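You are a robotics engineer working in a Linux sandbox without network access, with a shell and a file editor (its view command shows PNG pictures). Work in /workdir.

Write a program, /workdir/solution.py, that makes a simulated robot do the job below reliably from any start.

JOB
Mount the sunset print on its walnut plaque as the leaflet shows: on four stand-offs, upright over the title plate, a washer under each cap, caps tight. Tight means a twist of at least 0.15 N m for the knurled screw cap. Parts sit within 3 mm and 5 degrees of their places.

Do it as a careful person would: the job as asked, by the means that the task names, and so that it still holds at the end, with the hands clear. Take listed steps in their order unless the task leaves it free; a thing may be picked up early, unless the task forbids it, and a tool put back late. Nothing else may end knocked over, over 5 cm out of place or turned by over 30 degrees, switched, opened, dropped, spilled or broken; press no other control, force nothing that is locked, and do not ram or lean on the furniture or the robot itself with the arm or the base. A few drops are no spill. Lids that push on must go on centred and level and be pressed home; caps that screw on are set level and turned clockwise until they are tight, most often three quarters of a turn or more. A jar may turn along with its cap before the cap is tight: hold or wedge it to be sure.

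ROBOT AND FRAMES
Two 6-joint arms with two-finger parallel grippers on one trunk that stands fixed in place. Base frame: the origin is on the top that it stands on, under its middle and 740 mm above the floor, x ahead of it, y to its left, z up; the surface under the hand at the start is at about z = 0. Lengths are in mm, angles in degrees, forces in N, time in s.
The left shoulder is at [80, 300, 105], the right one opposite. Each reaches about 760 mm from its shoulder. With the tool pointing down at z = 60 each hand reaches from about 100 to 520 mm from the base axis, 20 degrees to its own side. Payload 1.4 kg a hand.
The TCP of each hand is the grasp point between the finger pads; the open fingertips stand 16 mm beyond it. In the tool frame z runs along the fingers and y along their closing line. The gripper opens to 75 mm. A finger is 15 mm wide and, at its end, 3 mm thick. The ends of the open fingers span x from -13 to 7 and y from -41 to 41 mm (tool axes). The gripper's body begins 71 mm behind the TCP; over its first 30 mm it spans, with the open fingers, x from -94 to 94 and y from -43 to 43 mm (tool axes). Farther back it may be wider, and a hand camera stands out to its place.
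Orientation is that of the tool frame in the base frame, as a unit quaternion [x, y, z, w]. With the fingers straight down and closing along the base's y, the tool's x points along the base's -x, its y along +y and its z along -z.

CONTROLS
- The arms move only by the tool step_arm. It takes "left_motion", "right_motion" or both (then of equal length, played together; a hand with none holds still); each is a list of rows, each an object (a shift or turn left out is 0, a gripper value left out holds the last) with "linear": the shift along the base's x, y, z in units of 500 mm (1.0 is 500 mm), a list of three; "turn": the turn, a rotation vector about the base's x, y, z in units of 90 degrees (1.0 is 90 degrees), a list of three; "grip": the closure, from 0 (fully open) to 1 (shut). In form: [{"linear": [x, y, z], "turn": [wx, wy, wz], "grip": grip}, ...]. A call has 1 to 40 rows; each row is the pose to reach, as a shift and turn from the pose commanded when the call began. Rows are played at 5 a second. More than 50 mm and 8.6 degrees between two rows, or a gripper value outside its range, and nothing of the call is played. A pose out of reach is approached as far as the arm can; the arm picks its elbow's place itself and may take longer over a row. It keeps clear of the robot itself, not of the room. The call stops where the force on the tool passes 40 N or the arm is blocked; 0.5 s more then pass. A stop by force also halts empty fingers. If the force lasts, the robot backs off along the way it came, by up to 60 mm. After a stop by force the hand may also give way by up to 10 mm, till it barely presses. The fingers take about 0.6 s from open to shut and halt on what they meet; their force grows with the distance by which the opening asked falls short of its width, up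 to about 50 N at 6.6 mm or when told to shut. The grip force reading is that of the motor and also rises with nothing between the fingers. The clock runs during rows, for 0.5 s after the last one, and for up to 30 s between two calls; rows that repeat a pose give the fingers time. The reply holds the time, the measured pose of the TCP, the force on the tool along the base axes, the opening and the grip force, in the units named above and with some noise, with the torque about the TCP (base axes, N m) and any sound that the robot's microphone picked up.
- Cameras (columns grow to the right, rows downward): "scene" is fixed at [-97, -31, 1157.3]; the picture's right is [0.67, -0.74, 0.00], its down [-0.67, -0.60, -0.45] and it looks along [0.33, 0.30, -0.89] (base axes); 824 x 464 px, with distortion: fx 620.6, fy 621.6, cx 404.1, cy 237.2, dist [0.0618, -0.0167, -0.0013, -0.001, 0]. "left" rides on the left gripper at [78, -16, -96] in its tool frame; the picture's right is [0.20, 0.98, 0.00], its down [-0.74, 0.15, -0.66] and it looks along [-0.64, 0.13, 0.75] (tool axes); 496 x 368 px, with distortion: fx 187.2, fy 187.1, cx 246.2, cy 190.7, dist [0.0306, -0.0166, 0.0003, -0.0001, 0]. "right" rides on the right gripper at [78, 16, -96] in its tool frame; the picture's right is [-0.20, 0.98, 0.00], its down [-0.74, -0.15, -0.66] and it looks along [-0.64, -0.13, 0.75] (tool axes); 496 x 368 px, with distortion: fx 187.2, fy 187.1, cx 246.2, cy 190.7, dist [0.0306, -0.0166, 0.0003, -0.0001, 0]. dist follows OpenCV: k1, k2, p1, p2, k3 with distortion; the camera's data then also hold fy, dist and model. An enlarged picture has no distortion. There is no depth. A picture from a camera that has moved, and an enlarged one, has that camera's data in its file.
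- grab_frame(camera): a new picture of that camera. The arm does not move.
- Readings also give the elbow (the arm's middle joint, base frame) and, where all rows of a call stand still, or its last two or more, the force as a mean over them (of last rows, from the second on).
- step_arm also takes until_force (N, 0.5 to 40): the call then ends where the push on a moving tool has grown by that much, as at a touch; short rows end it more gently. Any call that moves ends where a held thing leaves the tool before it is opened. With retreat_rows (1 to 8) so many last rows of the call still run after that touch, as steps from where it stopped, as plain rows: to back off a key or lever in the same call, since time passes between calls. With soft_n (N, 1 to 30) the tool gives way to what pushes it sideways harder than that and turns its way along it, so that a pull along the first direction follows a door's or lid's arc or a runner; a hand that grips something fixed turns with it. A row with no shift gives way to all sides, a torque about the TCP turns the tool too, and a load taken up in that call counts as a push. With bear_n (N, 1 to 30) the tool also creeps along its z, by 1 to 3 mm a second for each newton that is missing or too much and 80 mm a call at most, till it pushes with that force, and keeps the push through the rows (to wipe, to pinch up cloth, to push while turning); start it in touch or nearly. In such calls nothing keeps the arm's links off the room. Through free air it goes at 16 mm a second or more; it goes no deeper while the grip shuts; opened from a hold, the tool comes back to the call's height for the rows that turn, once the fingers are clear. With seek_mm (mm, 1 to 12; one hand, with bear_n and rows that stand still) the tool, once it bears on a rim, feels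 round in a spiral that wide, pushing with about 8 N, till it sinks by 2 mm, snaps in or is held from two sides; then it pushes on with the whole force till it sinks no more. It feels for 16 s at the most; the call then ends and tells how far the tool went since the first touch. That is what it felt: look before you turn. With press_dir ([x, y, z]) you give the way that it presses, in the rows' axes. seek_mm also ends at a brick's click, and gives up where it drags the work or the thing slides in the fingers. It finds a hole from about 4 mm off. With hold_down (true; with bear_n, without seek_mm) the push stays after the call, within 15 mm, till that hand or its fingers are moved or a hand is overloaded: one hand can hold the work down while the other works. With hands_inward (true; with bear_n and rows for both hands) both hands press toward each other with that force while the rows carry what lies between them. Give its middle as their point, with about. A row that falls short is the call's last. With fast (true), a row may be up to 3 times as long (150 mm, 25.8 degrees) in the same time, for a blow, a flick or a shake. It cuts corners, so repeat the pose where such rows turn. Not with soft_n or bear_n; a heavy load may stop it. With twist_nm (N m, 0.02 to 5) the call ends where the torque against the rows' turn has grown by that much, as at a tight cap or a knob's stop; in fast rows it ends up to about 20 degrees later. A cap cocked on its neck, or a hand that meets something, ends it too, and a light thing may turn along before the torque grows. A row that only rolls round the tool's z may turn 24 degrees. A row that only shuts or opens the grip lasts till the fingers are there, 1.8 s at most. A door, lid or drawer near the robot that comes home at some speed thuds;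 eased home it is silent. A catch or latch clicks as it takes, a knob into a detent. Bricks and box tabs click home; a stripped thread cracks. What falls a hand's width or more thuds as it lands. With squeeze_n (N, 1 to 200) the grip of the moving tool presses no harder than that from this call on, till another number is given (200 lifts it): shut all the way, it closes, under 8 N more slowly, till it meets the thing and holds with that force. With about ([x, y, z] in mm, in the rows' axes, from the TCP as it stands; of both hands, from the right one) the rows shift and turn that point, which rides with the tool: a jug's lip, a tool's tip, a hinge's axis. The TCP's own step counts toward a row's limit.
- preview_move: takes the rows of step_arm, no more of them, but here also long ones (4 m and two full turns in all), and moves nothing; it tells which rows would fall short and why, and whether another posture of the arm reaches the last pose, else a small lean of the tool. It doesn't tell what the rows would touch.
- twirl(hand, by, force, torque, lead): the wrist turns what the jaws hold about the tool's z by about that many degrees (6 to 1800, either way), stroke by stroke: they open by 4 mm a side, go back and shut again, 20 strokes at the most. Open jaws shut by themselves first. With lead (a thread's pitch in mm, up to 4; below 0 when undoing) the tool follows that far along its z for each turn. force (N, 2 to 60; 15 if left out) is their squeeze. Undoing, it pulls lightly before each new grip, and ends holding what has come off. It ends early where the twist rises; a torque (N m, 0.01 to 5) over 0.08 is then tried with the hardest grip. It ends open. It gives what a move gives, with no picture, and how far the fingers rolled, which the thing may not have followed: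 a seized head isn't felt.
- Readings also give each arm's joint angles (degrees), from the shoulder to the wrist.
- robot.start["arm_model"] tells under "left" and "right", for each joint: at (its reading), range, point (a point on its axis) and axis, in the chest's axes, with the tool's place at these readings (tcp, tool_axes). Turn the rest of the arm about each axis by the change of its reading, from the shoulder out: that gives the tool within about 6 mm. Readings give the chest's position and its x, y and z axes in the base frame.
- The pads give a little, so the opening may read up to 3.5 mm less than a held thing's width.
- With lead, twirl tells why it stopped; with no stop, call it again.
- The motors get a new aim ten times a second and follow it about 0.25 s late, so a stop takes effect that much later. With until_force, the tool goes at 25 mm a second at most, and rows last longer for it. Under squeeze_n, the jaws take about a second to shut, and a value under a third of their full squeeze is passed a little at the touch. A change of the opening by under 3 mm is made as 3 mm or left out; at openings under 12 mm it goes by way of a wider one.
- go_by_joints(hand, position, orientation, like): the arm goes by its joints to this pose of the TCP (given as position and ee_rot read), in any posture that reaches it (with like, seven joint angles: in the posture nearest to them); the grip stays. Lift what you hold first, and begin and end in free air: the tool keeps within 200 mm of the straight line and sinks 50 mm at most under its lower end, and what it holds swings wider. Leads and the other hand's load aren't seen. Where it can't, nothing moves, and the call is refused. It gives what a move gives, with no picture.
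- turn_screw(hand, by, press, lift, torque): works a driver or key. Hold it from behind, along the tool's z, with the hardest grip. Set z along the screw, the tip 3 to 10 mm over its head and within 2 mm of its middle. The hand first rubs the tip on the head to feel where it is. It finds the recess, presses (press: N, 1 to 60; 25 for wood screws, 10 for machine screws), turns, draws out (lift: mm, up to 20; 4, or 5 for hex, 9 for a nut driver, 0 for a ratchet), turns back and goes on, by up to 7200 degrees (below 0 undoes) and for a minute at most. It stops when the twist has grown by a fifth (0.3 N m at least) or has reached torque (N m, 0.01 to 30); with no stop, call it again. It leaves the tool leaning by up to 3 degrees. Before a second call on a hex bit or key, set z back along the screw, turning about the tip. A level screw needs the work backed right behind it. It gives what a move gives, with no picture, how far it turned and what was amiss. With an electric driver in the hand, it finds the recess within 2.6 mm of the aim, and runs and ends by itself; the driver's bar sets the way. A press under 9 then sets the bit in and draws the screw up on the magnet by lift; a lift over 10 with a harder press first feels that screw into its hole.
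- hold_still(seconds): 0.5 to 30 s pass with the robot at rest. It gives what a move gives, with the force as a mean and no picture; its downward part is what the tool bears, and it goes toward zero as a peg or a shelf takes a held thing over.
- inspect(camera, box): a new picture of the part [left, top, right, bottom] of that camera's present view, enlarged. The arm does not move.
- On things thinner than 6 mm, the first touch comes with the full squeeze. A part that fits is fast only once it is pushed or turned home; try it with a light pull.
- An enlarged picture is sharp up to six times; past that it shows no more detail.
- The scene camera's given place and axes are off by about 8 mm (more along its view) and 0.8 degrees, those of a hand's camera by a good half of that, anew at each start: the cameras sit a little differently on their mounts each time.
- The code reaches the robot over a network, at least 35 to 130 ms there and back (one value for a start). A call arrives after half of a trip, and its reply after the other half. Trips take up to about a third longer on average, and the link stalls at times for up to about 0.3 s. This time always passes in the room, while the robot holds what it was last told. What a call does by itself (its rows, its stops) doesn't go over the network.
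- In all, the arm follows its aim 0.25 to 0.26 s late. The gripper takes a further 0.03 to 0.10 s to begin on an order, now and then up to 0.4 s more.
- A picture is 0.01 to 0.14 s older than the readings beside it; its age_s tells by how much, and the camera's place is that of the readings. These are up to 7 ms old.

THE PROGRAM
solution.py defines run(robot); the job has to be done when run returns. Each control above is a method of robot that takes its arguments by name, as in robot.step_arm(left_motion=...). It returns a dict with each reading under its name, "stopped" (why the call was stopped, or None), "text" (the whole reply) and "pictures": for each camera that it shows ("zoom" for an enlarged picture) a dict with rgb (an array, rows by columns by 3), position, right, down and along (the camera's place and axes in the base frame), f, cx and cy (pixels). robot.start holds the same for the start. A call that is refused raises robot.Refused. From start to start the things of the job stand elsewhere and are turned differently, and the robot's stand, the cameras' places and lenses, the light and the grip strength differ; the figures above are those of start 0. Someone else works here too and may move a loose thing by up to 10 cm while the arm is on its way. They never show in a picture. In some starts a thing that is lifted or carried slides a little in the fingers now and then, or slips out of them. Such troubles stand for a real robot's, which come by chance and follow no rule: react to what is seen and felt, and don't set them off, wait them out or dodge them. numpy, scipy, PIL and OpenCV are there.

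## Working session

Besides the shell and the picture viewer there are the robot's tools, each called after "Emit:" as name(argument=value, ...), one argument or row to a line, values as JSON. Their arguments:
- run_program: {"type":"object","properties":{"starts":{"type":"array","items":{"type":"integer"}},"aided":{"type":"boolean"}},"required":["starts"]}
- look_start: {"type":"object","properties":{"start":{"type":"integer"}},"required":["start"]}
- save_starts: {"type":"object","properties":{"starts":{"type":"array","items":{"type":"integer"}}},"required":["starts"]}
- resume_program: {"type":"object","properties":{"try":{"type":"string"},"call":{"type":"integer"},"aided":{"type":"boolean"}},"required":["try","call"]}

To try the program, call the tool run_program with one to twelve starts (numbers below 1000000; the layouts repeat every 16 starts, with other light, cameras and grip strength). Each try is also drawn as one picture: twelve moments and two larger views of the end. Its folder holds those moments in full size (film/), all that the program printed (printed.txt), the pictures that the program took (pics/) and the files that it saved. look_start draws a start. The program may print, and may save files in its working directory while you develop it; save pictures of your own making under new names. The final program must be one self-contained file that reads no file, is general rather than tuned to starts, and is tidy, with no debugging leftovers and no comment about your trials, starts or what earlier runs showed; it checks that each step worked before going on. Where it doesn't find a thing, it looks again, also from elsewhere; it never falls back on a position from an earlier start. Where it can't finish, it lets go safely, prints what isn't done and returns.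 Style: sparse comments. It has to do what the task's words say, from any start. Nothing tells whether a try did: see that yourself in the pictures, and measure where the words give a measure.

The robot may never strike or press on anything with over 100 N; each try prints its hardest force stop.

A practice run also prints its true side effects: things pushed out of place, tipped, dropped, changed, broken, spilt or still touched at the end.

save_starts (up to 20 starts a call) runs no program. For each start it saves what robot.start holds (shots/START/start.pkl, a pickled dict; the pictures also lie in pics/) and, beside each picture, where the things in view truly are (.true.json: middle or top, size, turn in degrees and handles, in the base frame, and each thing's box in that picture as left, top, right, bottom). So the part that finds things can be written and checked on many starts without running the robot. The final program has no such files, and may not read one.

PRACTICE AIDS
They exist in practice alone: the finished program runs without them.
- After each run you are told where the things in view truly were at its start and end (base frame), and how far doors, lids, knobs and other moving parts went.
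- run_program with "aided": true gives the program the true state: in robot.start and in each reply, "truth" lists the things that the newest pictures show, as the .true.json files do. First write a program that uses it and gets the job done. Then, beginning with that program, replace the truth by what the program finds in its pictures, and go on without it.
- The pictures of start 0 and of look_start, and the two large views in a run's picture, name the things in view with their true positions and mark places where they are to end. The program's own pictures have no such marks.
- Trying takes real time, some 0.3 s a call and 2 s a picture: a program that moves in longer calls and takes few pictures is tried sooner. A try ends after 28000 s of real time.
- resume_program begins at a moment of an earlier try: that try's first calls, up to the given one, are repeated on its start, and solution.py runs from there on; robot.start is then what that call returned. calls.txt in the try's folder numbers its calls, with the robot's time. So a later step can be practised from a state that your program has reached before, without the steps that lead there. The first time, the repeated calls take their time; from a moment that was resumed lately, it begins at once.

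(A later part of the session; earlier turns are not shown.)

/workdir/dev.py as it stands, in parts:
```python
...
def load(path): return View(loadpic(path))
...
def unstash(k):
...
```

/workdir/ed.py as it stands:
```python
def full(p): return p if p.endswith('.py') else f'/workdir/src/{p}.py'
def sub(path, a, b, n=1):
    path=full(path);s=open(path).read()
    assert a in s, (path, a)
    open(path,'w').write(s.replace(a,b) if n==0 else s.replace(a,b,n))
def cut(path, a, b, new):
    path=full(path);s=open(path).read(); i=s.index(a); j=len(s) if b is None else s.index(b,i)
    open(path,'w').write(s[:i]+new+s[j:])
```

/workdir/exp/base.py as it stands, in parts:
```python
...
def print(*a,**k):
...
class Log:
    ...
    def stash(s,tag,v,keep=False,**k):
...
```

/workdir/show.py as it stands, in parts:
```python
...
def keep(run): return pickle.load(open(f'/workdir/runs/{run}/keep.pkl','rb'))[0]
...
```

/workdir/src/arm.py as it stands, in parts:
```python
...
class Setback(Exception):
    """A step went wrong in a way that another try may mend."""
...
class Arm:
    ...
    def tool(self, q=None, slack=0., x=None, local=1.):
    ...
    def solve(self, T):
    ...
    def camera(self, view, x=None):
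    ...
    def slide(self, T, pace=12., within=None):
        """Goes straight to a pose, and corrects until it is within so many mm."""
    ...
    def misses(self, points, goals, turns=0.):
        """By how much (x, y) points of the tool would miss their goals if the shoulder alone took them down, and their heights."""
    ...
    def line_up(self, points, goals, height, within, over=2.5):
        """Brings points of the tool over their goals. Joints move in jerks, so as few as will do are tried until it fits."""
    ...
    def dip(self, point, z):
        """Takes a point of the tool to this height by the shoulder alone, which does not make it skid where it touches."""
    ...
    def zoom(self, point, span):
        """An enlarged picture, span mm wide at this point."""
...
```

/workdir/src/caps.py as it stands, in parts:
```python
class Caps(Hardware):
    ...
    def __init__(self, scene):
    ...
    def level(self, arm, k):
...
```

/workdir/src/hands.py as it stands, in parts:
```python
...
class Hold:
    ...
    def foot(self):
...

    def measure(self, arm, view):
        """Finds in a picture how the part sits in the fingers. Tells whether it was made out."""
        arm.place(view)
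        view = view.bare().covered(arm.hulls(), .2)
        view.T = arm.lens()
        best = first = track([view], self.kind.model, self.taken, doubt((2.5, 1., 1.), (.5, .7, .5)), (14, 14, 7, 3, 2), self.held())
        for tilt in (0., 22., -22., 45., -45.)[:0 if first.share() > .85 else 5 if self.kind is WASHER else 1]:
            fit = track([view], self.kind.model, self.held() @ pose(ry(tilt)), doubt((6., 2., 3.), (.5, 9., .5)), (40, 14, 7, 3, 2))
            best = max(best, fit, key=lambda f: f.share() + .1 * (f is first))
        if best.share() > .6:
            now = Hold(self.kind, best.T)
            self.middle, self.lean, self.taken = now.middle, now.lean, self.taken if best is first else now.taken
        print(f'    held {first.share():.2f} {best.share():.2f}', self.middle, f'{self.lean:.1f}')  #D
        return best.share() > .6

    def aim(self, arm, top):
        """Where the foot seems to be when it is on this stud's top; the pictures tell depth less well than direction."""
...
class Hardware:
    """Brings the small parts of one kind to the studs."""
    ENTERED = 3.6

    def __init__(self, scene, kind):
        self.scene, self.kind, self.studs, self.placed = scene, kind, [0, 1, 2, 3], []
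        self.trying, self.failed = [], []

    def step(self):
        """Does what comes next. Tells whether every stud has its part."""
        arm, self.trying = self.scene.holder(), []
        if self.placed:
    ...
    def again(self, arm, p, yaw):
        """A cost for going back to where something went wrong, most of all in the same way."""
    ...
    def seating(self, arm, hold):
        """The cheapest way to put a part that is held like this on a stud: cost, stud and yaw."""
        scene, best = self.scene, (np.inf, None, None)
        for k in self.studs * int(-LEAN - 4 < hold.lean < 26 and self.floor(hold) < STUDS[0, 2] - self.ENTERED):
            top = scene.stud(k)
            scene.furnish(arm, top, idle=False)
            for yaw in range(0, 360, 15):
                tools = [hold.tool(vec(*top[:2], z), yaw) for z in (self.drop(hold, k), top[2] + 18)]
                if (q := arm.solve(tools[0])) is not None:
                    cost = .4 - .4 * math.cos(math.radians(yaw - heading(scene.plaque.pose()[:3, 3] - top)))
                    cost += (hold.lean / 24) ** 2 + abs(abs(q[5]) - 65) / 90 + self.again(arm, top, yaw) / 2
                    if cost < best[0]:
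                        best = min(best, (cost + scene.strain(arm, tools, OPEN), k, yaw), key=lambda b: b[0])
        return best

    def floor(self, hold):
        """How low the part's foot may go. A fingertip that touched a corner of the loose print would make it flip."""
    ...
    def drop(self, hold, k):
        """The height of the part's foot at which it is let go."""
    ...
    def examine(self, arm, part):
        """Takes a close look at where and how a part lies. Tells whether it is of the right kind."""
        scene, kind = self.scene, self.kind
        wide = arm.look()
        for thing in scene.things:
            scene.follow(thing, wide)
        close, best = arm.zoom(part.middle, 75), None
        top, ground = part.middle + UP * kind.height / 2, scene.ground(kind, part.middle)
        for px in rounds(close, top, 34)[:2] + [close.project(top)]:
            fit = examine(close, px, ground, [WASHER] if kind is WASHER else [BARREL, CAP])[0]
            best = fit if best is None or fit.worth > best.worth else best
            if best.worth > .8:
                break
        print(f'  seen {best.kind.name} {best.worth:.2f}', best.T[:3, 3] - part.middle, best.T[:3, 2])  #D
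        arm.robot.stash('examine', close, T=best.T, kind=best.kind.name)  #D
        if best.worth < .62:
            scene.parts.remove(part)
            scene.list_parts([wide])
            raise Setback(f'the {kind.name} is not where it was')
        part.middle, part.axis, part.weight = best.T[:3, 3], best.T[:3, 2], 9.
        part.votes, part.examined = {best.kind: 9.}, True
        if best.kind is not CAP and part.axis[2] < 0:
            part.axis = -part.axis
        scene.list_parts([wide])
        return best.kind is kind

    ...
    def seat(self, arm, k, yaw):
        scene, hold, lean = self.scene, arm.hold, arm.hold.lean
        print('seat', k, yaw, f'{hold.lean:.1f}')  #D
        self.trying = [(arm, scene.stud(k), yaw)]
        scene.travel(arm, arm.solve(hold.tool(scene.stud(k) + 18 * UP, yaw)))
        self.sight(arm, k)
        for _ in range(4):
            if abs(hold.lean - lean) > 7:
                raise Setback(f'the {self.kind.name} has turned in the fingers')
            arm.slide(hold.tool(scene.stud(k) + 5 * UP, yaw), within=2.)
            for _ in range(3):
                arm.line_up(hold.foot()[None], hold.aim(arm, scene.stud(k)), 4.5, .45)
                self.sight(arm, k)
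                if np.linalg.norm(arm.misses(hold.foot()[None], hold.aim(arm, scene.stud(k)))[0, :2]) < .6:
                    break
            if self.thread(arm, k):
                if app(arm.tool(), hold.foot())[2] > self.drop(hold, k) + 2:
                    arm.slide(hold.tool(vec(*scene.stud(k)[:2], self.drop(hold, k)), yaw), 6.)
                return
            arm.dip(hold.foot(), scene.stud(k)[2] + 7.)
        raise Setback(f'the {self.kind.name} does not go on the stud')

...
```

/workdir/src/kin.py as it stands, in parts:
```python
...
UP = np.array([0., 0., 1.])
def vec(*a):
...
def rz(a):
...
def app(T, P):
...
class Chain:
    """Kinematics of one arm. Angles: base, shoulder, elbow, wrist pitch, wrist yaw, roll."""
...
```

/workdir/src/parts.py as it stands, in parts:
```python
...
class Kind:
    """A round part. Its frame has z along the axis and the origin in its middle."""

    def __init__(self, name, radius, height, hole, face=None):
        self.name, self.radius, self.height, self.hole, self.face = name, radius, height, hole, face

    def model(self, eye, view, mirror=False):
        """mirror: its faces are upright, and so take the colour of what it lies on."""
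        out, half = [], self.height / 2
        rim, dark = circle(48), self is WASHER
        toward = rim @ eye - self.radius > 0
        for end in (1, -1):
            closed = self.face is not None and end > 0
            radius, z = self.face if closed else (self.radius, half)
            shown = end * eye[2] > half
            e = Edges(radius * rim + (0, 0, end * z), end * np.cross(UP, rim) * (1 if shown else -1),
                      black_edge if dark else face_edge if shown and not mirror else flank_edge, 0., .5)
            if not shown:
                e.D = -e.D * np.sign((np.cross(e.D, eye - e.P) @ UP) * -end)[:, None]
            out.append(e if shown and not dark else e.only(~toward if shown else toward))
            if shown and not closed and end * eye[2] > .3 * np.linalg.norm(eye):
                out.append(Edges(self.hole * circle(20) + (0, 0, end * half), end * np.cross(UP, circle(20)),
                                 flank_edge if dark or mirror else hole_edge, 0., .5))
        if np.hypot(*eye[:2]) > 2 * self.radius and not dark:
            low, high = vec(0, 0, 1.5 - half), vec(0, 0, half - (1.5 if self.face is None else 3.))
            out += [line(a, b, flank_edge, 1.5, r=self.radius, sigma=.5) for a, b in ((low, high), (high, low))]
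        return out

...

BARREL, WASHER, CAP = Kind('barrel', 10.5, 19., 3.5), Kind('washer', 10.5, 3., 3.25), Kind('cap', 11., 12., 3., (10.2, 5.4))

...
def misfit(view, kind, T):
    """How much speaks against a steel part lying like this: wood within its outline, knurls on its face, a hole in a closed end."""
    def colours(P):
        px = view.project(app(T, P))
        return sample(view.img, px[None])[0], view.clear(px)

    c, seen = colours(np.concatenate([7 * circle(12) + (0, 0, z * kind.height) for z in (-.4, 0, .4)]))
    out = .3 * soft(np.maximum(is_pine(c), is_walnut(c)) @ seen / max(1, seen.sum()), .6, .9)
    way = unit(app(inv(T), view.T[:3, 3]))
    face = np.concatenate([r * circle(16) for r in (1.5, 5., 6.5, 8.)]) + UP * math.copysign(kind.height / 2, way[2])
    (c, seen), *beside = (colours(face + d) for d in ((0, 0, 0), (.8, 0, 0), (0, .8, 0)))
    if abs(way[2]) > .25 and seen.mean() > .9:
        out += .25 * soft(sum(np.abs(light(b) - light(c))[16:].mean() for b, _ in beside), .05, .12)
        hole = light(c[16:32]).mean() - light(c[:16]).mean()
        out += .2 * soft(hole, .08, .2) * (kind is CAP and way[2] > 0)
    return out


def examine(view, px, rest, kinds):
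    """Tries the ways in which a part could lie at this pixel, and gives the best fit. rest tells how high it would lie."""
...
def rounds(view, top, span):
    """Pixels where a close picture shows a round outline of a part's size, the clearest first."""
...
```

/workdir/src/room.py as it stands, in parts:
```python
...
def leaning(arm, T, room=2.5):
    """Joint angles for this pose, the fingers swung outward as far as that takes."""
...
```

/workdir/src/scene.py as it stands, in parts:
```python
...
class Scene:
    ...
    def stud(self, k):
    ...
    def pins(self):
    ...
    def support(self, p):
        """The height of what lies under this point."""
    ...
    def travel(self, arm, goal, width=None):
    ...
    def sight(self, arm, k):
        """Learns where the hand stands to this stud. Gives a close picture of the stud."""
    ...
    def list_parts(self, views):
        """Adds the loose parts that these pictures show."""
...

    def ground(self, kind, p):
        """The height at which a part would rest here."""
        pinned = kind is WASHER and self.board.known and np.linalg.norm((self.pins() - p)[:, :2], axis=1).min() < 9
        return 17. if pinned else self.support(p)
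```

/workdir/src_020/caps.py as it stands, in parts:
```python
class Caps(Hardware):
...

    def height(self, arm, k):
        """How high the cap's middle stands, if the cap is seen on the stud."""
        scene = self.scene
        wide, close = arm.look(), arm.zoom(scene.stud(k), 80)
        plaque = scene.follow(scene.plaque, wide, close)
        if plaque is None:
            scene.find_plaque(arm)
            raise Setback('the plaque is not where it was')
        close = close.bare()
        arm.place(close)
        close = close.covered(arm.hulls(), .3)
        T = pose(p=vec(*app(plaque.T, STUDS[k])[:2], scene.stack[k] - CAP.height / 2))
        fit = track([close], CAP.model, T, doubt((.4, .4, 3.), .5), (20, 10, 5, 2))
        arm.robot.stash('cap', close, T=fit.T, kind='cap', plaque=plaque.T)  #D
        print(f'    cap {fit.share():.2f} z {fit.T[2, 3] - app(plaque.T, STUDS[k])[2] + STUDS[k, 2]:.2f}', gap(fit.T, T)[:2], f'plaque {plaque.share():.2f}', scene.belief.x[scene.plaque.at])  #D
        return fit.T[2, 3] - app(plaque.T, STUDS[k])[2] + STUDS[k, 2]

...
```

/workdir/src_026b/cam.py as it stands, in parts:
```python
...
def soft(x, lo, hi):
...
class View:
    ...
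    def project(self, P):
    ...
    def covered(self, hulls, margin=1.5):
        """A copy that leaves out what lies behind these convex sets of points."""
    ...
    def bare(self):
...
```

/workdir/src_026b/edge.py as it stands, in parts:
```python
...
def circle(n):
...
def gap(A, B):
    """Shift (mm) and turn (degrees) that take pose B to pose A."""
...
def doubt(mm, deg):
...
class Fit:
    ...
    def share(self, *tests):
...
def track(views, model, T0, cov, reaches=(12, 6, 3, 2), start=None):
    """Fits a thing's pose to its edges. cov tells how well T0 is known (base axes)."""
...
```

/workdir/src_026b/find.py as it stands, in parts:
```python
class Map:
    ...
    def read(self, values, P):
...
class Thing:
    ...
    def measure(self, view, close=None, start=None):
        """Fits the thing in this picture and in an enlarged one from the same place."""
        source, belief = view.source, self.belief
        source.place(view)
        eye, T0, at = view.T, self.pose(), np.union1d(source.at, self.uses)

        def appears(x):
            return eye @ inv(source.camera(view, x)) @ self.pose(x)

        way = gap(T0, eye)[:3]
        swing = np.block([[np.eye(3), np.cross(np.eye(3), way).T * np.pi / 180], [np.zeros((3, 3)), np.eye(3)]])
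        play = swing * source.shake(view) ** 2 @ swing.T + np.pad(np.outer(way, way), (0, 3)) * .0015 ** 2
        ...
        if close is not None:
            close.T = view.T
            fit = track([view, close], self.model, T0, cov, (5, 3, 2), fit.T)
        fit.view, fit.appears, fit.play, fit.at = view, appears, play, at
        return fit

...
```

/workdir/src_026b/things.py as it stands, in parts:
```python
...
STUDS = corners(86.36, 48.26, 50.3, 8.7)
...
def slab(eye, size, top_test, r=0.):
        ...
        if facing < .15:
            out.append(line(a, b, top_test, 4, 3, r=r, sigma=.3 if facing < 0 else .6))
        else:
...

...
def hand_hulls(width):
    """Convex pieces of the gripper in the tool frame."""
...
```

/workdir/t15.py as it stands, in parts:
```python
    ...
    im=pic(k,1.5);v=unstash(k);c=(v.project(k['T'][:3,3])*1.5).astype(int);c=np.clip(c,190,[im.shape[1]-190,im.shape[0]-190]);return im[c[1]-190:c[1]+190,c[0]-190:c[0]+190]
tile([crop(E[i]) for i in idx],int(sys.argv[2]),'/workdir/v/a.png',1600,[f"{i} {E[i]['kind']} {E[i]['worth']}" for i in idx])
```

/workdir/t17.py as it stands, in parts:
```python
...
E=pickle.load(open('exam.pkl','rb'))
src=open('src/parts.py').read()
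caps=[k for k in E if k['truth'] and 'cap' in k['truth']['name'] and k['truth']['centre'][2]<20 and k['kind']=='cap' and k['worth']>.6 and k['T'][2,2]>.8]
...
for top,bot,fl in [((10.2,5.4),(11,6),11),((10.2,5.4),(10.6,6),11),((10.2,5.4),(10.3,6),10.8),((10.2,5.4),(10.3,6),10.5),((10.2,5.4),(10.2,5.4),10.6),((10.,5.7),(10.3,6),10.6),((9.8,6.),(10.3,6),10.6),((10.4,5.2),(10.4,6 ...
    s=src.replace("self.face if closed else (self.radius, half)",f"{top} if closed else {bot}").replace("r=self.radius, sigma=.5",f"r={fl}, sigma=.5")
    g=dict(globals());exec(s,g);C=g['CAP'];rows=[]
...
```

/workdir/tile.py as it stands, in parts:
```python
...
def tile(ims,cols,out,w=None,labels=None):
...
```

```bash
cd /workdir && cat > t18.py <<'E'
import re,glob,sys
for f in sorted(glob.glob(f'runs/{sys.argv[1]}_start*/dbg.txt')):
    kind=None;out=[]
    for l in open(f):
        if l.startswith('pick'): kind=l.split()[1]
        if kind!=sys.argv[2]: continue
        if l.startswith('seat'): out.append('| k'+l.split()[1]+' '+l.split()[3])
        if l.startswith('  dip'):
            n=re.findall(r'-?\d+\.\d*',l);out.append(f'{float(n[0]):.1f}/{float(n[3]):.1f}({float(n[1])**2+float(n[2])**2:.1f})')
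        if l.startswith('SETBACK'): out.append('X')
    print(f.split('/')[1][9:],' '.join(out)[:420])
E
python3 t18.py 026 cap; python3 t18.py 025 cap
```

```text
64 | k1 1.3 3.6/2.7(0.5) | k0 1.2 3.9/4.2(0.4) | k2 -0.1 4.2/4.7(1.6) | k3 -0.7 2.0/2.0(0.3) 2.1/1.4(1.3) 1.6/1.2(0.8) 1.4/1.3(0.8) 5.0/4.6(1.4)
65 | k1 0.5 4.3/3.6(0.9) | k0 -0.6 5.2/4.6(0.3) | k2 -1.3 4.3/4.5(0.2) | k3 -0.6 3.7/3.9(0.4)
67 X | k0 -0.8 3.4/2.6(0.4) X X X | k1 -0.7 4.1/4.1(1.3) X X X X X X X
68 | k2 -1.1 1.6/1.1(0.2) 1.2/1.1(0.1) 4.8/4.7(1.0) | k1 -1.5 2.2/1.2(1.4) 1.4/1.2(1.9) 5.4/4.4(1.3) | k0 -1.3 2.4/1.3(0.2) 1.5/1.4(0.3) 5.7/4.7(1.1) X | k3 -4.3 1.2/0.9(0.3) 0.9/0.9(0.1) 1.3/1.1(0.2) 1.3/1.1(0.4) 1.6/1.0(0.4) 1.4/1.1(0.1) 1.3/0.9(0.1) 1.0/0.9(0.3) X | k3 -5.8 1.4/1.1(0.2) 1.2/1.1(0.3) 1.3/0.9(0.9) 1.0/0.9(0.6) 1.2/1.0(1.5) 1.1/0.9(1.3) 1.1/0.9(2.2) 0.9/0.9(2.0) X | k3 -8.3 1.0/0.8(0.1) 1.1/0.7(0.2) 0.8
69 | k3 2.5 1.1/0.9(0.4) 0.8/0.8(0.4) 4.7/4.9(2.3) | k0 -0.6 4.9/4.2(0.1) | k1 -0.1 4.3/5.1(0.8) | k2 0.1 1.6/1.4(0.5) 1.4/1.4(0.2) 4.2/3.8(2.1)
70 
72 | k1 -1.3 3.6/3.1(0.3) | k2 -0.7 5.5/5.3(1.1) | k0 -1.1 2.9/1.7(0.7) 2.2/1.8(0.5) 5.7/5.2(1.0) | k3 -2.5 2.3/1.9(0.2) 5.1/4.9(0.9)
73 | k3 -1.0 4.6/3.7(0.1) | k2 -1.0 2.0/4.4(3.6) | k0 -1.5 3.8/2.9(0.4) X X X | k1 11.5 4.3/4.0(0.4)
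74 | k1 0.0 3.8/3.6(0.5) | k0 -0.8 1.9/1.7(0.1) 1.9/1.8(0.1) 5.2/4.2(0.3) | k2 -1.0 4.8/5.2(1.2) | k3 -1.7 5.1/4.8(0.3)
75 | k3 0.9 4.0/3.7(0.1) | k0 -12.4 5.4/5.2(0.0) | k2 -1.7 2.5/1.9(0.6) 2.1/2.7(0.3) X X | k2 -1.2 2.8/2.3(1.2) X | k1 -23.8 3.9/3.5(1.0) | k2 9.0 1.6/1.5(0.7) 2.0/1.8(1.6) 2.3/1.5(0.1) 1.8/1.5(0.0) 2.3/1.7(1.7) 1.9/1.6(1.9) 4.0/3.6(0.6) X
78 | k1 -0.5 4.0/4.2(1.2) | k3 -0.9 2.1/1.9(0.1) 2.1/2.0(0.1) 5.0/5.5(3.7) | k2 -0.8 4.9/4.8(0.7) X X X X X X X X X X X
79 | k1 0.4 2.5/3.0(0.8) X | k2 -0.5 2.8/2.8(0.3) | k3 -12.8 2.9/2.7(1.1) | k0 -18.4 -2.8/-2.9(0.0) -0.5/-0.6(0.7) -5.4/-5.6(0.3) 0.5/0.5(0.8) X | k0 -20.8 3.8/4.0(0.6)
33 
40 
41 
43 
44 
45 | k3 3.8 1.5/1.4(0.1) 1.3/1.3(0.0) 4.9/4.7(1.3) | k1 -0.3 0.4/-0.8(2.1) 3.3/3.6(0.1) X | k2 -13.4 2.9/3.0(0.4) | k0 -0.8 3.3/2.5(0.4)
46 
47 
48 
52 | k2 -1.6 3.7/3.6(0.3) | k1 -1.7 2.3/0.7(0.9) 1.0/0.7(0.9) 4.5/3.1(0.3) | k0 -0.9 3.6/3.4(0.0) X X X X X X X X X X X
54 
58 
```

```bash
cd /workdir && cat > t19.py <<'E'
exec(open('dev.py').read())
src=open('src/parts.py').read()
ks=[]
for s in (64,65,69,72,73,74,75,78): ks+=[k for k in pickle.load(open(f'runs/026_start{s}/keep.pkl','rb'))[0] if k['tag']=='sight' and k['kind']=='cap'][1::5]
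views=[]
for k in ks:
    v=unstash(k).bare();v.T=k['lens'];views.append(v.covered(hand_hulls(21.),.2))
for top,bot,fl in [((10.2,5.4),(11,6),11),((10.2,5.4),(10.6,6),11),((10.2,5.4),(10.5,6),11),((10.2,5.4),(10.3,6),10.8),((10.2,5.4),(10.3,6),11)]:
    s=src.replace("self.face if closed else (self.radius, half)",f"{top} if closed else {bot}").replace("r=self.radius, sigma=.5",f"r={fl}, sigma=.5")
    g=dict(globals());exec(s,g);C=g['CAP'];rows=[]
    for k,v in zip(ks,views):
        f=track([v],C.model,k['H'],doubt((2.5,1.,1.),(.5,.7,.5)),(7,3,2));f2=track([v],C.model,k['H'],doubt((6,6,6),(4,4,4)),(7,3,2))
        rows.append((f.share(),*(f.T-k['H'])[:3,3],f2.share(),*(f2.T-k['H'])[:3,3],*gap(f2.T,k['H'])[3:],*f2.T[:3,3]))
    print(top,bot,fl,len(rows),np.median(rows,0))
tile([pic(k,1.5) for k in ks[::7][:6]],3,'/workdir/v/a.png',1600)
E
python3 t19.py
```

```text
(10.2, 5.4) (11, 6) 11 31 [ 0.94  0.01  0.   -0.    0.96  0.06 -0.02 -0.08  0.31  0.5  -0.01 -1.45  0.61 12.84]
(10.2, 5.4) (10.6, 6) 11 31 [ 0.91  0.92 -0.13 -1.03  0.94  1.49 -0.28 -1.78  0.31  1.49 -0.03 -0.22  0.35 11.1 ]
(10.2, 5.4) (10.5, 6) 11 31 [ 0.91  1.13 -0.17 -1.3   0.95  1.93 -0.36 -2.3   0.28  2.08 -0.04  0.18  0.29 10.69]
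(10.2, 5.4) (10.3, 6) 10.8 31 [ 0.8   1.36 -0.15 -1.56  0.95  2.73 -0.49 -3.29  0.52  2.72 -0.05  0.86  0.19  9.68]
(10.2, 5.4) (10.3, 6) 11 31 [ 0.8   1.36 -0.15 -1.56  0.95  2.73 -0.49 -3.29  0.52  2.72 -0.05  1.01  0.19  9.68]Traceback (most recent call last):
  File "/workdir/t19.py", line 15, in <module>
    tile([pic(k,1.5) for k in ks[::7][:6]],3,'/workdir/v/a.png',1600)
          ^^^
NameError: name 'pic' is not defined
```

View /workdir/v/a.png

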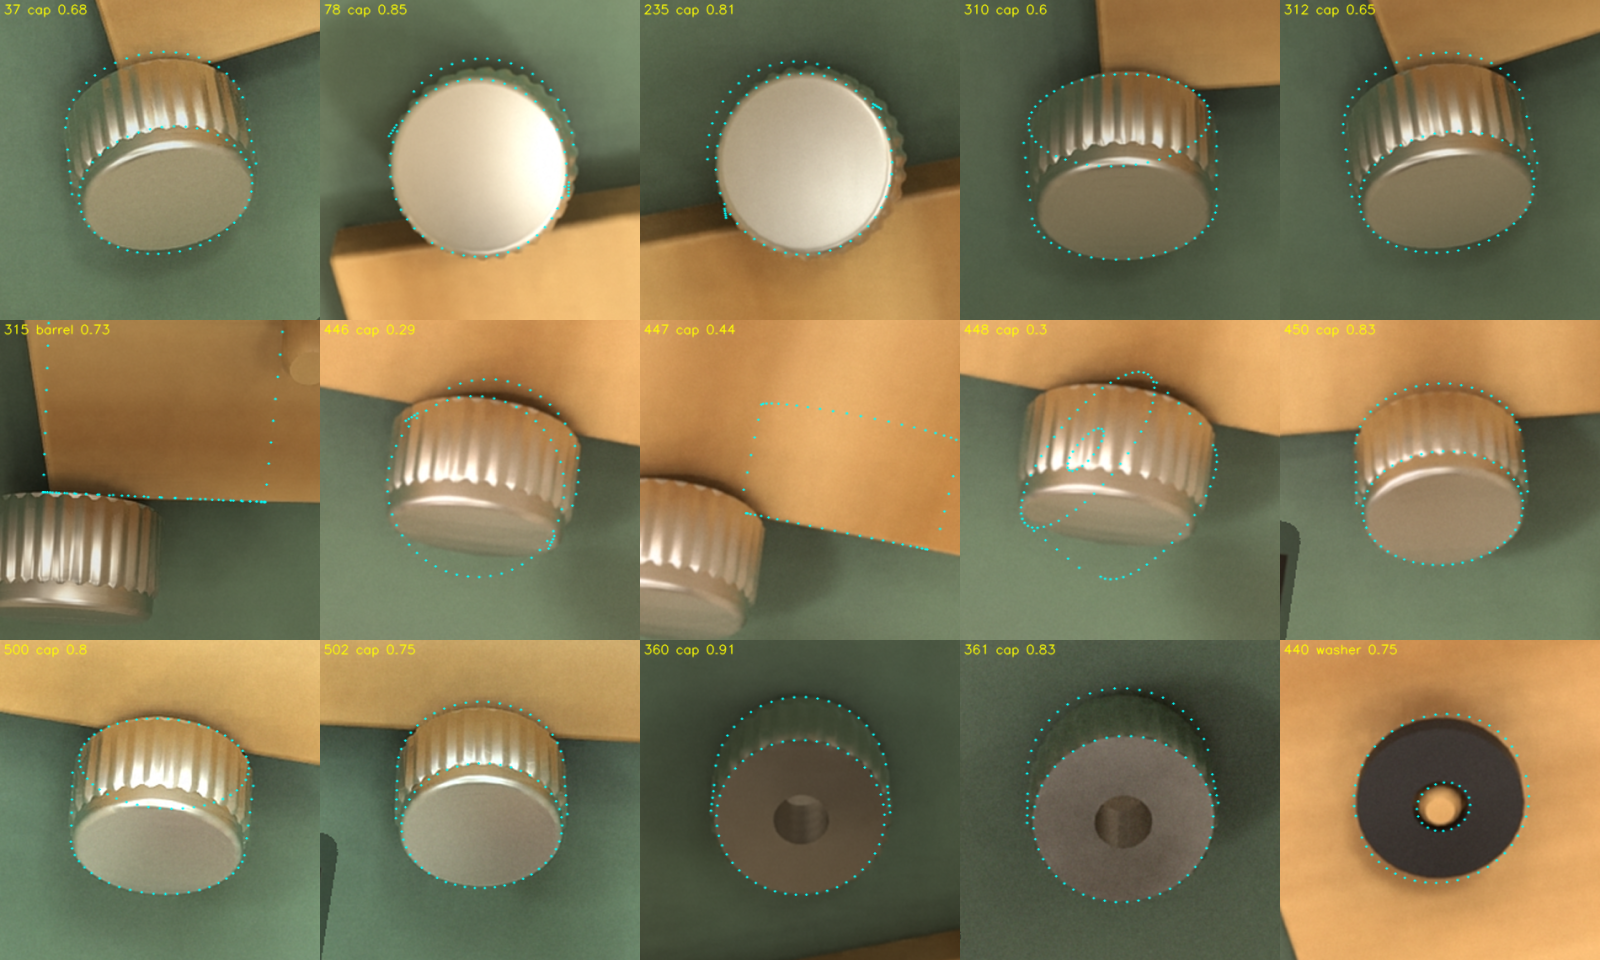

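```bash
cd /workdir && python3 - <<'E'
from ed import *
sub('parts','''    def __init__(self, name, radius, height, hole, face=None):
        self.name, self.radius, self.height, self.hole, self.face = name, radius, height, hole, face
''','''    def __init__(self, name, radius, height, hole, rims=None):
        self.name, self.radius, self.height, self.hole = name, radius, height, hole
        self.rims = rims or [(radius, height / 2)] * 2
''')
sub('parts','''        for end in (1, -1):
            closed = self.face is not None and end > 0
            radius, z = self.face if closed else (self.radius, half)
            shown = end * eye[2] > half
''','''        for end, (radius, z) in zip((1, -1), self.rims):
            closed, shown = self is CAP and end > 0, end * eye[2] > half
''')
sub('parts','(1.5 if self.face is None else 3.)','(3. if self is CAP else 1.5)')
sub('parts',"""BARREL, WASHER, CAP = Kind('barrel', 10.5, 19., 3.5), Kind('washer', 10.5, 3., 3.25), Kind('cap', 11., 12., 3., (10.2, 5.4))""",
"""BARREL, WASHER = Kind('barrel', 10.5, 19., 3.5), Kind('washer', 10.5, 3., 3.25)
CAP = Kind('cap', 11., 12., 3., [(10.2, 5.4), (10.6, 6.)])""")
sub('parts','out += .2 * soft(hole, .08, .2)','out += .3 * soft(hole, .08, .2)')
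sub('things','sigma=.3 if facing < 0 else .6','sigma=.3 if facing < 0 else 1.2')
sub('find','cov, (5, 3, 2), fit.T)','cov, (10, 5, 3, 2), fit.T)')
cut('scene','    def ground(self, kind, p):',None,'''    def ground(self, kind, p):
        """The height at which a part would stand here."""
        pinned = kind is WASHER and self.board.known and np.linalg.norm((self.pins() - p)[:, :2], axis=1).min() < 9
        return 17. if pinned else self.support(p)

    def resting(self, p):
        """Tells how high the middle of a part lies here, by its kind and axis: on a pin, on what is under it, or leaning."""
        upright = {kind: self.ground(kind, p) for kind in (BARREL, WASHER, CAP)}
        lowest = min(self.support(p + 5 * d) for d in circle(6))
        return lambda kind, axis: (upright[kind] if abs(axis[2]) > .95 else lowest) + kind.level(axis)
''')
cut('hands','''        close, best = arm.zoom(part.middle, 75), None''','''        part.middle, part.axis, part.weight =''','''        close, best = arm.zoom(part.middle, 75), None
        top, rest = part.middle + UP * kind.height / 2, scene.resting(part.middle)
        for px in rounds(close, top, 34)[:2] + [close.project(top)]:
            fit = examine(close, px, rest, [BARREL, CAP] if kind is BARREL else [kind])
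            best = fit if best is None or fit.worth > best.worth else best
            if best.worth > .8:
                break
        print(f'  seen {best.kind.name} {best.worth:.2f}', best.T[:3, 3] - part.middle, best.T[:3, 2])  #D
        arm.robot.stash('examine', close, T=best.T, kind=best.kind.name)  #D
        if best.worth < .6:
            if best.worth < .35 or self.again(arm, part.middle, 0.):
                scene.parts.remove(part)
            scene.list_parts([wide])
            raise Setback(f'the {kind.name} cannot be made out where it was')
''')
sub('hands','''    ENTERED = 3.6
''','''    ENTERED = 4.4
''')
sub('hands','self.floor(hold) < STUDS[0, 2] - self.ENTERED)','self.floor(hold) < STUDS[0, 2] - 4.2)')
sub('hands','''                tools = [hold.tool(vec(*top[:2], z), yaw) for z in (self.drop(hold, k), top[2] + 18)]
''','''                tools = [hold.tool(vec(*top[:2], self.drop(hold, k)), yaw), hold.outlook(top, yaw)]
''')
sub('hands','''    def measure(self, arm, view):''','''    def outlook(self, top, yaw):
        """A pose over this stud in which the part does not hide it from the camera."""
        ahead = max(0., 18 - 20 * math.tan(math.radians(36 + self.lean)))
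        return self.tool(top + rz(yaw) @ vec(ahead, 0., 20.), yaw)

    def measure(self, arm, view):''')
cut('hands','''        scene.travel(arm, arm.solve(hold.tool(scene.stud(k) + 18 * UP, yaw)))''','''    def height(self''','''        scene.travel(arm, arm.solve(hold.outlook(scene.stud(k), yaw)))
        self.sight(arm, k)
        depths = []
        for aside in vec((0, 0, 0), (0, 0, 0), (0, 1.3, 0), (0, -1.3, 0), (1.3, 0, 0), (-1.3, 0, 0)) @ rz(-yaw):
            if abs(hold.lean - lean) > 7:
                raise Setback(f'the {self.kind.name} has turned in the fingers')
            arm.slide(hold.tool(scene.stud(k) + 5 * UP, yaw), within=2.)
            for _ in range(3):
                arm.line_up(hold.foot()[None], hold.aim(arm, scene.stud(k)) + aside, 4.5, .45)
                self.sight(arm, k)
                if np.linalg.norm(arm.misses(hold.foot()[None], hold.aim(arm, scene.stud(k)) + aside)[0, :2]) < .6:
                    break
            if self.thread(arm, k, depths):
                if app(arm.tool(), hold.foot())[2] > self.drop(hold, k) + 2:
                    arm.slide(hold.tool(vec(*scene.stud(k)[:2], self.drop(hold, k)), yaw), 6.)
                return
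            arm.dip(hold.foot(), scene.stud(k)[2] + 7.)
        raise Setback(f'the {self.kind.name} does not go on the stud')

    def thread(self, arm, k, depths):
        """Lowers the part, and tells whether the stud has gone into it. depths: how far down it seemed in the tries before."""
        hold, lean, top = arm.hold, arm.hold.lean, STUDS[k, 2]
        enough = min(self.ENTERED, top - self.floor(hold) - .8, min(depths, default=9.) + self.ENTERED)
        for depth in (5.5, 8.):
            arm.dip(hold.foot(), max(hold.aim(arm, self.scene.stud(k))[2] - depth, self.floor(hold)))
            felt = top - app(arm.tool(), hold.foot())[2]
            known = self.sight(arm, k)
            seen = self.scene.stud(k) - app(arm.tool(), hold.foot())
            print(f'  dip {felt:.1f}', seen, arm.aim - arm.q, arm.force)  #D
            if abs(hold.lean - lean) > 12 or self.kind is WASHER and not known:
                return False
            if (felt + seen[2]) / 2 > enough:
                return np.linalg.norm(seen[:2]) < 3
            if (felt + seen[2]) / 2 < enough - 1.8:
                break
        if abs(hold.lean - lean) < 4:
            depths.append(seen[2])
            hold.depth += .7 * (np.clip(1.2 * seen[2], -3., 3.) - hold.depth)
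        return False

''')
E
grep -n "START\|HOME" src/caps.py | head; grep -n "check" runs/026_start6[459]/dbg.txt | cut -c1-100 | head -50
```

```text
5:    ENTERED, START, HOME, THREAD, FIRM = 2.4, 52.6, 49., 1340., .36
13:        self.scene.stack[k] = self.START - CAP.height / 2
74:        z = self.height(arm, k, self.scene.sight(arm, k), self.START - 3.6 * min(1., self.turned / self.THREAD), (.6, .6, 3.))
100:                if tight and z and (z < self.first - 2 or z < self.HOME + 1.5):
103:        scene.stack[k] = self.HOME + CAP.height / 2
runs/026_start64/dbg.txt:22:  check 0.86 95 z 29.4 [ 0.74 -0.7  -0.09  0.2  -0.42 -0.21]
runs/026_start64/dbg.txt:37:  check 0.84 92 z 29.0 [-0.28  0.22 -0.49 -0.24 -0.02 -0.13]
runs/026_start64/dbg.txt:52:  check 0.85 94 z 28.7 [ 0.04  0.42 -0.8   0.5   0.3  -0.1 ]
runs/026_start64/dbg.txt:68:  check 0.83 91 z 29.2 [-0.24 -0.93 -0.29 -0.23  0.12  0.04]
runs/026_start64/dbg.txt:158:  check 0.87 59 z 40.4 [-1.53 -0.3  -1.06 -0.61 -0.01  0.  ]
runs/026_start64/dbg.txt:174:  check 0.81 55 z 41.5 [-1.07  0.04  0.04 -0.24  0.06  0.  ]
runs/026_start64/dbg.txt:189:  check 0.87 59 z 41.2 [-0.9  -0.83 -0.28  0.27  0.35 -0.  ]
runs/026_start64/dbg.txt:204:  check 0.88 60 z 40.6 [-0.55 -0.86 -0.86  0.55  0.76 -0.  ]
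runs/026_start64/dbg.txt:207:  check 0.88 60 z 41.1 [ 0.05 -0.09 -0.4  -0.35  0.    0.  ]
runs/026_start64/dbg.txt:210:  check 0.93 63 z 41.3 [-0.04  0.03 -0.21  0.08 -0.03  0.  ]
runs/026_start64/dbg.txt:213:  check 0.96 65 z 40.2 [-0.21 -0.47 -1.28  0.    0.02 -0.  ]
runs/026_start64/dbg.txt:234:  check 0.91 73 z 52.9 [ 0.37 -0.23  0.33  0.27  0.78 -0.03]
runs/026_start64/dbg.txt:236:  check 0.90 72 z 53.4 [ 0.21 -0.05  0.81 -2.81 -0.91 -0.04]
runs/026_start64/dbg.txt:242:  check 0.91 74 z 51.1 [ 0.18  0.11  0.66 -3.21  0.08 -0.06]
runs/026_start64/dbg.txt:259:  check 0.88 70 z 49.2 [-0.19  0.3   0.17 -3.2  -0.56 -0.06]
runs/026_start64/dbg.txt:278:  check 0.89 71 z 50.9 [-1.12  0.14 -1.69 -0.26 -1.59  0.12]
runs/026_start64/dbg.txt:280:  check 0.95 76 z 51.5 [-0.94  0.11 -1.14 -0.32 -1.49  0.16]
runs/026_start64/dbg.txt:286:  check 0.82 66 z 50.1 [-0.04  0.2  -0.36 -0.05 -0.92 -0.06]
runs/026_start64/dbg.txt:300:  check 0.91 73 z 48.4 [-0.15  0.2  -0.58  0.27 -1.07 -0.07]
runs/026_start64/dbg.txt:321:  check 0.96 77 z 52.0 [-0.26  0.73 -0.63  0.52  1.45  0.03]
runs/026_start64/dbg.txt:323:  check 0.89 71 z 52.2 [-0.47  0.57 -0.39 -2.61 -1.48 -0.13]
runs/026_start64/dbg.txt:329:  check 0.88 70 z 49.0 [-1.69  0.11 -1.43 -2.75 -1.82 -0.01]
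runs/026_start64/dbg.txt:342:  check 0.90 72 z 47.4 [-1.6   0.48 -1.6  -2.98 -1.6   0.02]
runs/026_start64/dbg.txt:381:  check 0.91 73 z 51.7 [-0.83  0.34 -0.85 -0.49  0.93  0.03]
runs/026_start64/dbg.txt:383:  check 0.95 76 z 51.8 [-0.59  0.39 -0.76  0.14 -1.57  0.01]
runs/026_start64/dbg.txt:389:  check 0.93 74 z 50.1 [-0.34 -0.09 -0.35  0.09 -1.15 -0.09]
runs/026_start64/dbg.txt:399:  check 0.95 76 z 47.5 [ 0.21  0.21 -1.45  0.73 -1.4  -0.11]
runs/026_start65/dbg.txt:24:  check 0.88 97 z 28.9 [-0.98 -0.3  -0.61  0.39  0.05  0.08]
runs/026_start65/dbg.txt:42:  check 0.83 91 z 29.4 [-0.75 -0.51 -0.09 -0.2  -0.09 -0.13]
runs/026_start65/dbg.txt:59:  check 0.78 86 z 29.5 [-0.19 -0.53  0.01 -0.01 -0.17  0.12]
runs/026_start65/dbg.txt:81:  check 0.84 92 z 29.5 [-0.62 -0.96 -0.04  0.28  0.19 -0.22]
runs/026_start65/dbg.txt:124:  check 0.85 58 z 41.5 [-1.11 -1.17  0.01 -0.09  0.25  0.  ]
runs/026_start65/dbg.txt:142:  check 0.87 59 z 41.6 [-1.   -0.28  0.14  0.49  0.42 -0.  ]
runs/026_start65/dbg.txt:157:  check 0.85 58 z 40.6 [-1.26 -0.11 -0.88 -0.64 -0.    0.  ]
runs/026_start65/dbg.txt:174:  check 0.87 59 z 41.1 [ 0.01 -1.3  -0.45  0.18  0.62 -0.  ]
runs/026_start65/dbg.txt:177:  check 0.90 61 z 41.7 [-0.04 -0.08  0.22 -0.04 -0.12 -0.  ]
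runs/026_start65/dbg.txt:180:  check 0.97 66 z 41.2 [-0.01  0.1  -0.34 -0.04 -0.01  0.  ]
runs/026_start65/dbg.txt:183:  check 0.97 66 z 40.1 [-0.14 -0.06 -1.42  0.    0.11  0.  ]
runs/026_start65/dbg.txt:202:  check 0.94 75 z 52.8 [ 0.48  0.4   0.16 -0.39 -0.76  0.06]
runs/026_start65/dbg.txt:204:  check 0.95 76 z 53.5 [ 0.67  0.14  0.88 -3.11  0.4  -0.02]
runs/026_start65/dbg.txt:210:  check 0.96 77 z 50.9 [ 0.13  0.15  0.47 -2.9  -0.64  0.04]
runs/026_start65/dbg.txt:227:  check 0.95 76 z 48.7 [-0.21  0.41 -0.26 -2.89  0.37 -0.01]
runs/026_start65/dbg.txt:234:  check 0.95 76 z 48.9 [-0.17  0.31 -0.15 -2.95 -0.43 -0.08]
runs/026_start65/dbg.txt:251:  check 0.86 69 z 51.2 [-1.08  0.5  -1.35 -0.12 -1.71 -0.07]
runs/026_start65/dbg.txt:253:  check 0.85 68 z 52.7 [-0.51  0.2   0.09 -0.08 -1.28  0.04]
runs/026_start65/dbg.txt:259:  check 0.84 67 z 50.7 [-0.38  0.26  0.23  0.1  -1.22  0.02]
runs/026_start65/dbg.txt:269:  check 0.90 72 z 48.6 [-0.51  0.42 -0.37 -0.27 -1.15  0.07]
runs/026_start65/dbg.txt:277:  check 0.93 74 z 48.5 [-0.41  0.6  -0.46 -0.05 -1.25  0.05]
runs/026_start65/dbg.txt:297:  check 0.95 76 z 52.1 [-0.44  0.08 -0.51  0.46  1.58 -0.07]
runs/026_start65/dbg.txt:299:  check 0.89 72 z 52.3 [-0.7   0.36 -0.33 -2.26 -1.78 -0.09]
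```

```bash
cd /workdir && python3 - <<'E'
from ed import *
sub('hands','enough = min(self.ENTERED, top - self.floor(hold) - .8, min(depths, default=9.) + self.ENTERED)','enough = min(self.ENTERED + max(-1.2, min(depths)), top - self.floor(hold) - .8)')
sub('hands','depths = []','depths = [0.]')
E
grep -n "seat 0 .* -18.4" -A42 runs/026_start79/dbg.txt | grep -v "plaque (" | cut -c1-150
```

```text
348:seat 0 315 -18.4
350-    held 0.77 0.93 [-2.48 -0.65 16.05] -20.4
351-    miss [-0.47 -1.12  5.24]
353-    held 0.91 0.91 [-2.58 -0.67 16.15] -20.9
354-    miss [-0.57 -0.09  3.44]
356-    held 0.90 0.90 [-2.53 -0.66 16.1 ] -20.9
357-    miss [-0.29 -0.23  2.87]
358-  dip -2.8 [ 0.15 -0.02 -2.87] [-0.32  2.54 -2.94  2.7  -1.23 -0.37] [-2.9 -2.8 -1.7]
360-    held 0.88 0.88 [-2.53 -0.68 16.11] -20.8
361-    miss [-0.18  0.91  6.97]
363-    held 0.90 0.90 [-2.49 -0.66 16.07] -20.8
364-    miss [0.2  0.77 0.64]
365-  dip -0.5 [-0.23 -0.83 -0.64] [-0.21  2.94 -3.42  2.95 -1.2  -0.31] [-1.6 -4.  -0.2]
367-    held 0.89 0.89 [-2.59 -0.73 16.06] -20.7
368-    miss [-0.6   0.1   5.91]
370-    held 0.88 0.88 [-2.59 -0.74 16.06] -20.7
371-    miss [-0.36  0.1   5.57]
372-  dip -5.4 [ 0.09 -0.57 -5.57] [-0.11  3.36 -3.35  2.92 -1.07  0.49] [-0.3  0.8  1.6]
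374-    held 0.88 0.88 [-2.53 -0.68 16.01] -20.9
375-    miss [-0.72  0.73  4.44]
377-    held 0.91 0.91 [-2.52 -0.68 15.99] -20.8
378-    miss [-0.75  0.53 -0.48]
379-  dip 0.5 [ 0.77 -0.49  0.48] [-0.    2.77 -2.99  2.89 -1.4  -0.45] [-1.9 -2.   0.9]
380-SETBACK the cap does not go on the stud ['step', 'seat']
381-seat 0 315 -20.8
383-    held 0.90 0.90 [-2.57 -0.68 16.07] -20.9
384-    miss [-0.    1.25 16.15]
386-    held 0.90 0.90 [-2.53 -0.67 15.96] -21.0
387-    miss [ 0.15 -0.21  7.07]
389-    held 0.90 0.90 [-2.57 -0.69 16.05] -20.8
390-    miss [ 0.15 -0.37 -4.03]
```

```bash
cd /workdir && grep -nE "^pick washer|^seat|SETBACK|^  dip|^  seen washer|^  shut|search|^  ~|^  !|held" runs/026_start70/dbg.txt | sed -n '/pick washer/,$p' | tail -42 | cut -c1-170; python3 - <<'E'
import pickle
L=pickle.load(open('/workdir/runs/026_start70/log.pkl','rb'))
last=None
for n,e in enumerate(L):
    for t in (e['out'] or {}).get('truth') or []:
        if 'washer' in t['name'] and n>250 and t['centre'][2]!=42 and (t['centre'],t['tilt'])!=last: last=t['centre'],t['tilt'];print(n,last)
E
```

```text
133:  shut 0.0 [-0.4   0.87  5.58  0.15 -0.1  -0.21] [ 0.1  0.  -0.4]
134:SETBACK the fingers missed the washer ['step', 'pick']
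135:pick washer left [211.74 180.77  18.5 ] 1.5 of 2
136:  seen washer 0.91 [1.29 0.9  0.44] [-0.    0.01  1.  ]
137:  seen washer 0.90 [ 0.04  0.24 -0.11] [-0.    0.01  1.  ]
138:  seen washer 0.94 [ 0.04 -0.18 -0.1 ] [-0.    0.01  1.  ]
139:  shut 19.9 [ 0.33 -0.5  -0.09  0.    0.01  0.04] [-0.5 -1.   5.5]
140:seat 1 105 -0.2
142:    held 0.84 0.84 [ 0.62  0.84 12.98] -0.3
145:    held 0.80 0.80 [ 0.58  0.79 13.01] -0.2
148:    held 0.80 0.80 [ 0.74  0.77 12.83] -0.2
150:  dip 5.8 [0.2  1.   5.49] [ 0.2   0.85  0.59 -0.35 -0.72  0.47] [0.  0.3 2.8]
152:pick washer left [212.53 286.28  18.91] 5.5 of 1
153:  seen washer 0.90 [ 0.28 -3.07  3.78] [ 0.05 -0.03  1.  ]
154:  shut 18.5 [-0.72  0.03 -0.58  0.09  0.21  0.49] [2.2 1.1 1.1]
155:seat 3 285 -1.7
157:    held 0.75 0.75 [-0.63  0.91 15.01] -0.8
160:    held 0.84 0.84 [-0.7   0.89 15.1 ] -0.7
163:    held 0.90 0.90 [-0.67  0.89 15.05] -0.7
166:    held 0.90 0.90 [-0.46  0.92 14.81] -0.8
168:  dip 1.4 [0.3  0.1  1.11] [ 0.16  1.46  0.18 -0.18 -0.66 -0.55] [-0.7 -0.2  0.9]
169:  ! 289 step_arm stopped in row 6 (left hand): the held thing left the tool; the commanded pose is now the measured one []
170:SETBACK stopped in row 6 (left hand): the held thing left the tool; the commanded pose is now the measured one ['step', 'seat', 'line_up', 'adjust', 'jog', 'play']
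171:search 1
172:search 2
173:SETBACK no washer can be seen and reached ['step', 'pick']
174:search 3
175:SETBACK no washer can be seen and reached ['step', 'pick']
176:search 4
177:SETBACK no washer can be seen and reached ['step', 'pick']
178:search 5
179:SETBACK no washer can be seen and reached ['step', 'pick']
180:search 6
181:SETBACK no washer can be seen and reached ['step', 'pick']
182:search 7
183:SETBACK no washer can be seen and reached ['step', 'pick']
184:search 8
185:SETBACK no washer can be seen and reached ['step', 'pick']
186:search 9
187:SETBACK no washer can be seen and reached ['step', 'pick']
188:search 10
189:SETBACK no washer can be seen and reached ['step', 'pick']
251 ([215.0, 287.0, 19.0], 0)
259 ([214.0, 285.0, 19.0], 0)
260 ([214.0, 284.0, 63.0], 0)
261 ([391.0, 603.0, 67.0], 2)
264 ([390.0, 603.0, 58.0], 1)
265 ([389.0, 603.0, 56.0], 1)
266 ([390.0, 603.0, 57.0], 1)
267 ([390.0, 603.0, 54.0], 1)
268 ([390.0, 604.0, 58.0], 1)
269 ([390.0, 603.0, 57.0], 1)
270 ([391.0, 603.0, 57.0], 1)
272 ([391.0, 603.0, 56.0], 1)
274 ([389.0, 603.0, 54.0], 0)
275 ([389.0, 602.0, 54.0], 0)
276 ([389.0, 603.0, 53.0], 1)
277 ([390.0, 602.0, 55.0], 0)
278 ([389.0, 602.0, 56.0], 1)
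281 ([389.0, 602.0, 51.0], 0)
284 ([390.0, 602.0, 57.0], 1)
285 ([389.0, 602.0, 55.0], 0)
286 ([387.0, 601.0, 55.0], 0)
287 ([387.0, 601.0, 56.0], 0)
288 ([391.0, 603.0, 58.0], 1)
```

```bash
cd /workdir && ls runs/026_start70 | grep -v "^ck_" ; ls runs/026_start70/film; cat t2.py; python3 - <<'E'
import pickle,numpy as np
exec(open('/workdir/dev.py').read())
L=pickle.load(open('/workdir/runs/026_start79/log.pkl','rb'));st=L[0]['out']
ch={s:Chain(s,st['arm_model'][s],st['chest position'][2]) for s in('left','right')}
for n,e in enumerate(L):
    if e['out'] and (e['out'].get('stopped') or e['name']=='go_by_joints' or 'reach' in e['out'].get('text','')) and n>300: print(n,e['name'],e['args'].get('hand') or [k for k in e['args'] if 'motion' in k],e['out'].get('stopped'))
E
grep -nE "^==|SETBACK|^pick cap|^seat|^tighten|^  !" runs/026_start79/dbg.txt | tail -22 | cut -c1-140
```

```text
calls.txt
dbg.txt
film
film.png
keep.pkl
log.pkl
pics
printed.txt
solution.py
00_0s.png
01_47s.png
02_64s.png
03_99s.png
04_130s.png
05_189s.png
06_243s.png
07_343s.png
08_424s.png
09_590s.png
10_690s.png
11_803s.png
exec(open('dev.py').read())
import sys
run=sys.argv[1];a0,a1=int(sys.argv[2]),int(sys.argv[3])
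L=pickle.load(open('runs/'+run+'/log.pkl','rb'));st=L[0]['out']
ch={s:Chain(s,st['arm_model'][s],st['chest position'][2]) for s in('left','right')}
cmd={s:ch[s].fk(ch[s].angles(st[s+'_joint angles'])) for s in ch}
for n,e in enumerate(L):
    if e['name']!='step_arm' or not e['out']: continue
    for s in ch:
        if s+'_motion' in e['args']:
            w={'linear':[0,0,0],'turn':[0,0,0],**e['args'][s+'_motion'][-1]};cmd[s]=moved(cmd[s],np.r_[vec(*w['linear'])*500,vec(*w['turn'])*90]);q=ch[s].angles(e['out'][s+'_joint angles']);a=ch[s].ik(cmd[s])
            if a0<=n<=a1: print(n,s[0],len(e['args'][s+'_motion']),'step',(vec(*w['linear'])*500).round(1),(vec(*w['turn'])*90).round(1),w.get('grip') and round(w['grip'],2),'cmd-q',None if a is None else (a-q).round(1),'q',q.round(1),'F',e['out'][s+'_wrist_force'],'w',e['out'][s+'_width'],e['out']['stopped'],'OOR' if 'reach' in e['out']['text'] else '')
            if e['out']['stopped']: cmd[s]=ch[s].fk(q)
427 step_arm ['right_motion'] stopped in row 10 (right hand): the torque grew by the amount asked; the commanded pose is now the measured one
433 go_by_joints right None
529 step_arm ['left_motion'] stopped in row 11 (left hand): the torque grew by the amount asked; the commanded pose is now the measured one
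535 go_by_joints left None
616 step_arm ['left_motion'] stopped in row 11 (left hand): the torque grew by the amount asked; the commanded pose is now the measured one
628 go_by_joints left None
778 step_arm ['left_motion'] stopped in row 10 (left hand): the torque grew by the amount asked; the commanded pose is now the measured one
785 go_by_joints left None
203:seat 0 315 -21.9
224:== Caps call 356 cpu 42 real 12.6
225:pick cap right [ 455.45 -133.18    6.  ] 0.4 of 4
228:seat 1 120 0.4
239:tighten 1 right 0.0 [520] 21
253:  ! 427 step_arm stopped in row 10 (right hand): the torque grew by the amount asked; the commanded pose is now the measured one []
260:pick cap right [ 470.75 -234.14    6.  ] 0.7 of 3
262:SETBACK the cap is not where it was ['step', 'pick', 'examine']
263:pick cap right [ 243.72 -355.55    6.  ] 0.8 of 3
268:seat 2 150 -0.5
279:tighten 2 left 0.0 [430] 21
293:  ! 529 step_arm stopped in row 11 (left hand): the torque grew by the amount asked; the commanded pose is now the measured one []
300:pick cap left [ 199.92 -194.46    6.  ] 0.9 of 2
304:seat 3 270 -12.8
315:tighten 3 left 0.0 [450] 21
332:  ! 616 step_arm stopped in row 11 (left hand): the torque grew by the amount asked; the commanded pose is now the measured one []
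345:pick cap right [ 556.16 -221.71    6.  ] 3.3 of 1
348:seat 0 315 -18.4
380:SETBACK the cap does not go on the stud ['step', 'seat']
381:seat 0 315 -20.8
392:tighten 0 left 0.0 [430] 21
406:  ! 778 step_arm stopped in row 10 (left hand): the torque grew by the amount asked; the commanded pose is now the measured one []
```

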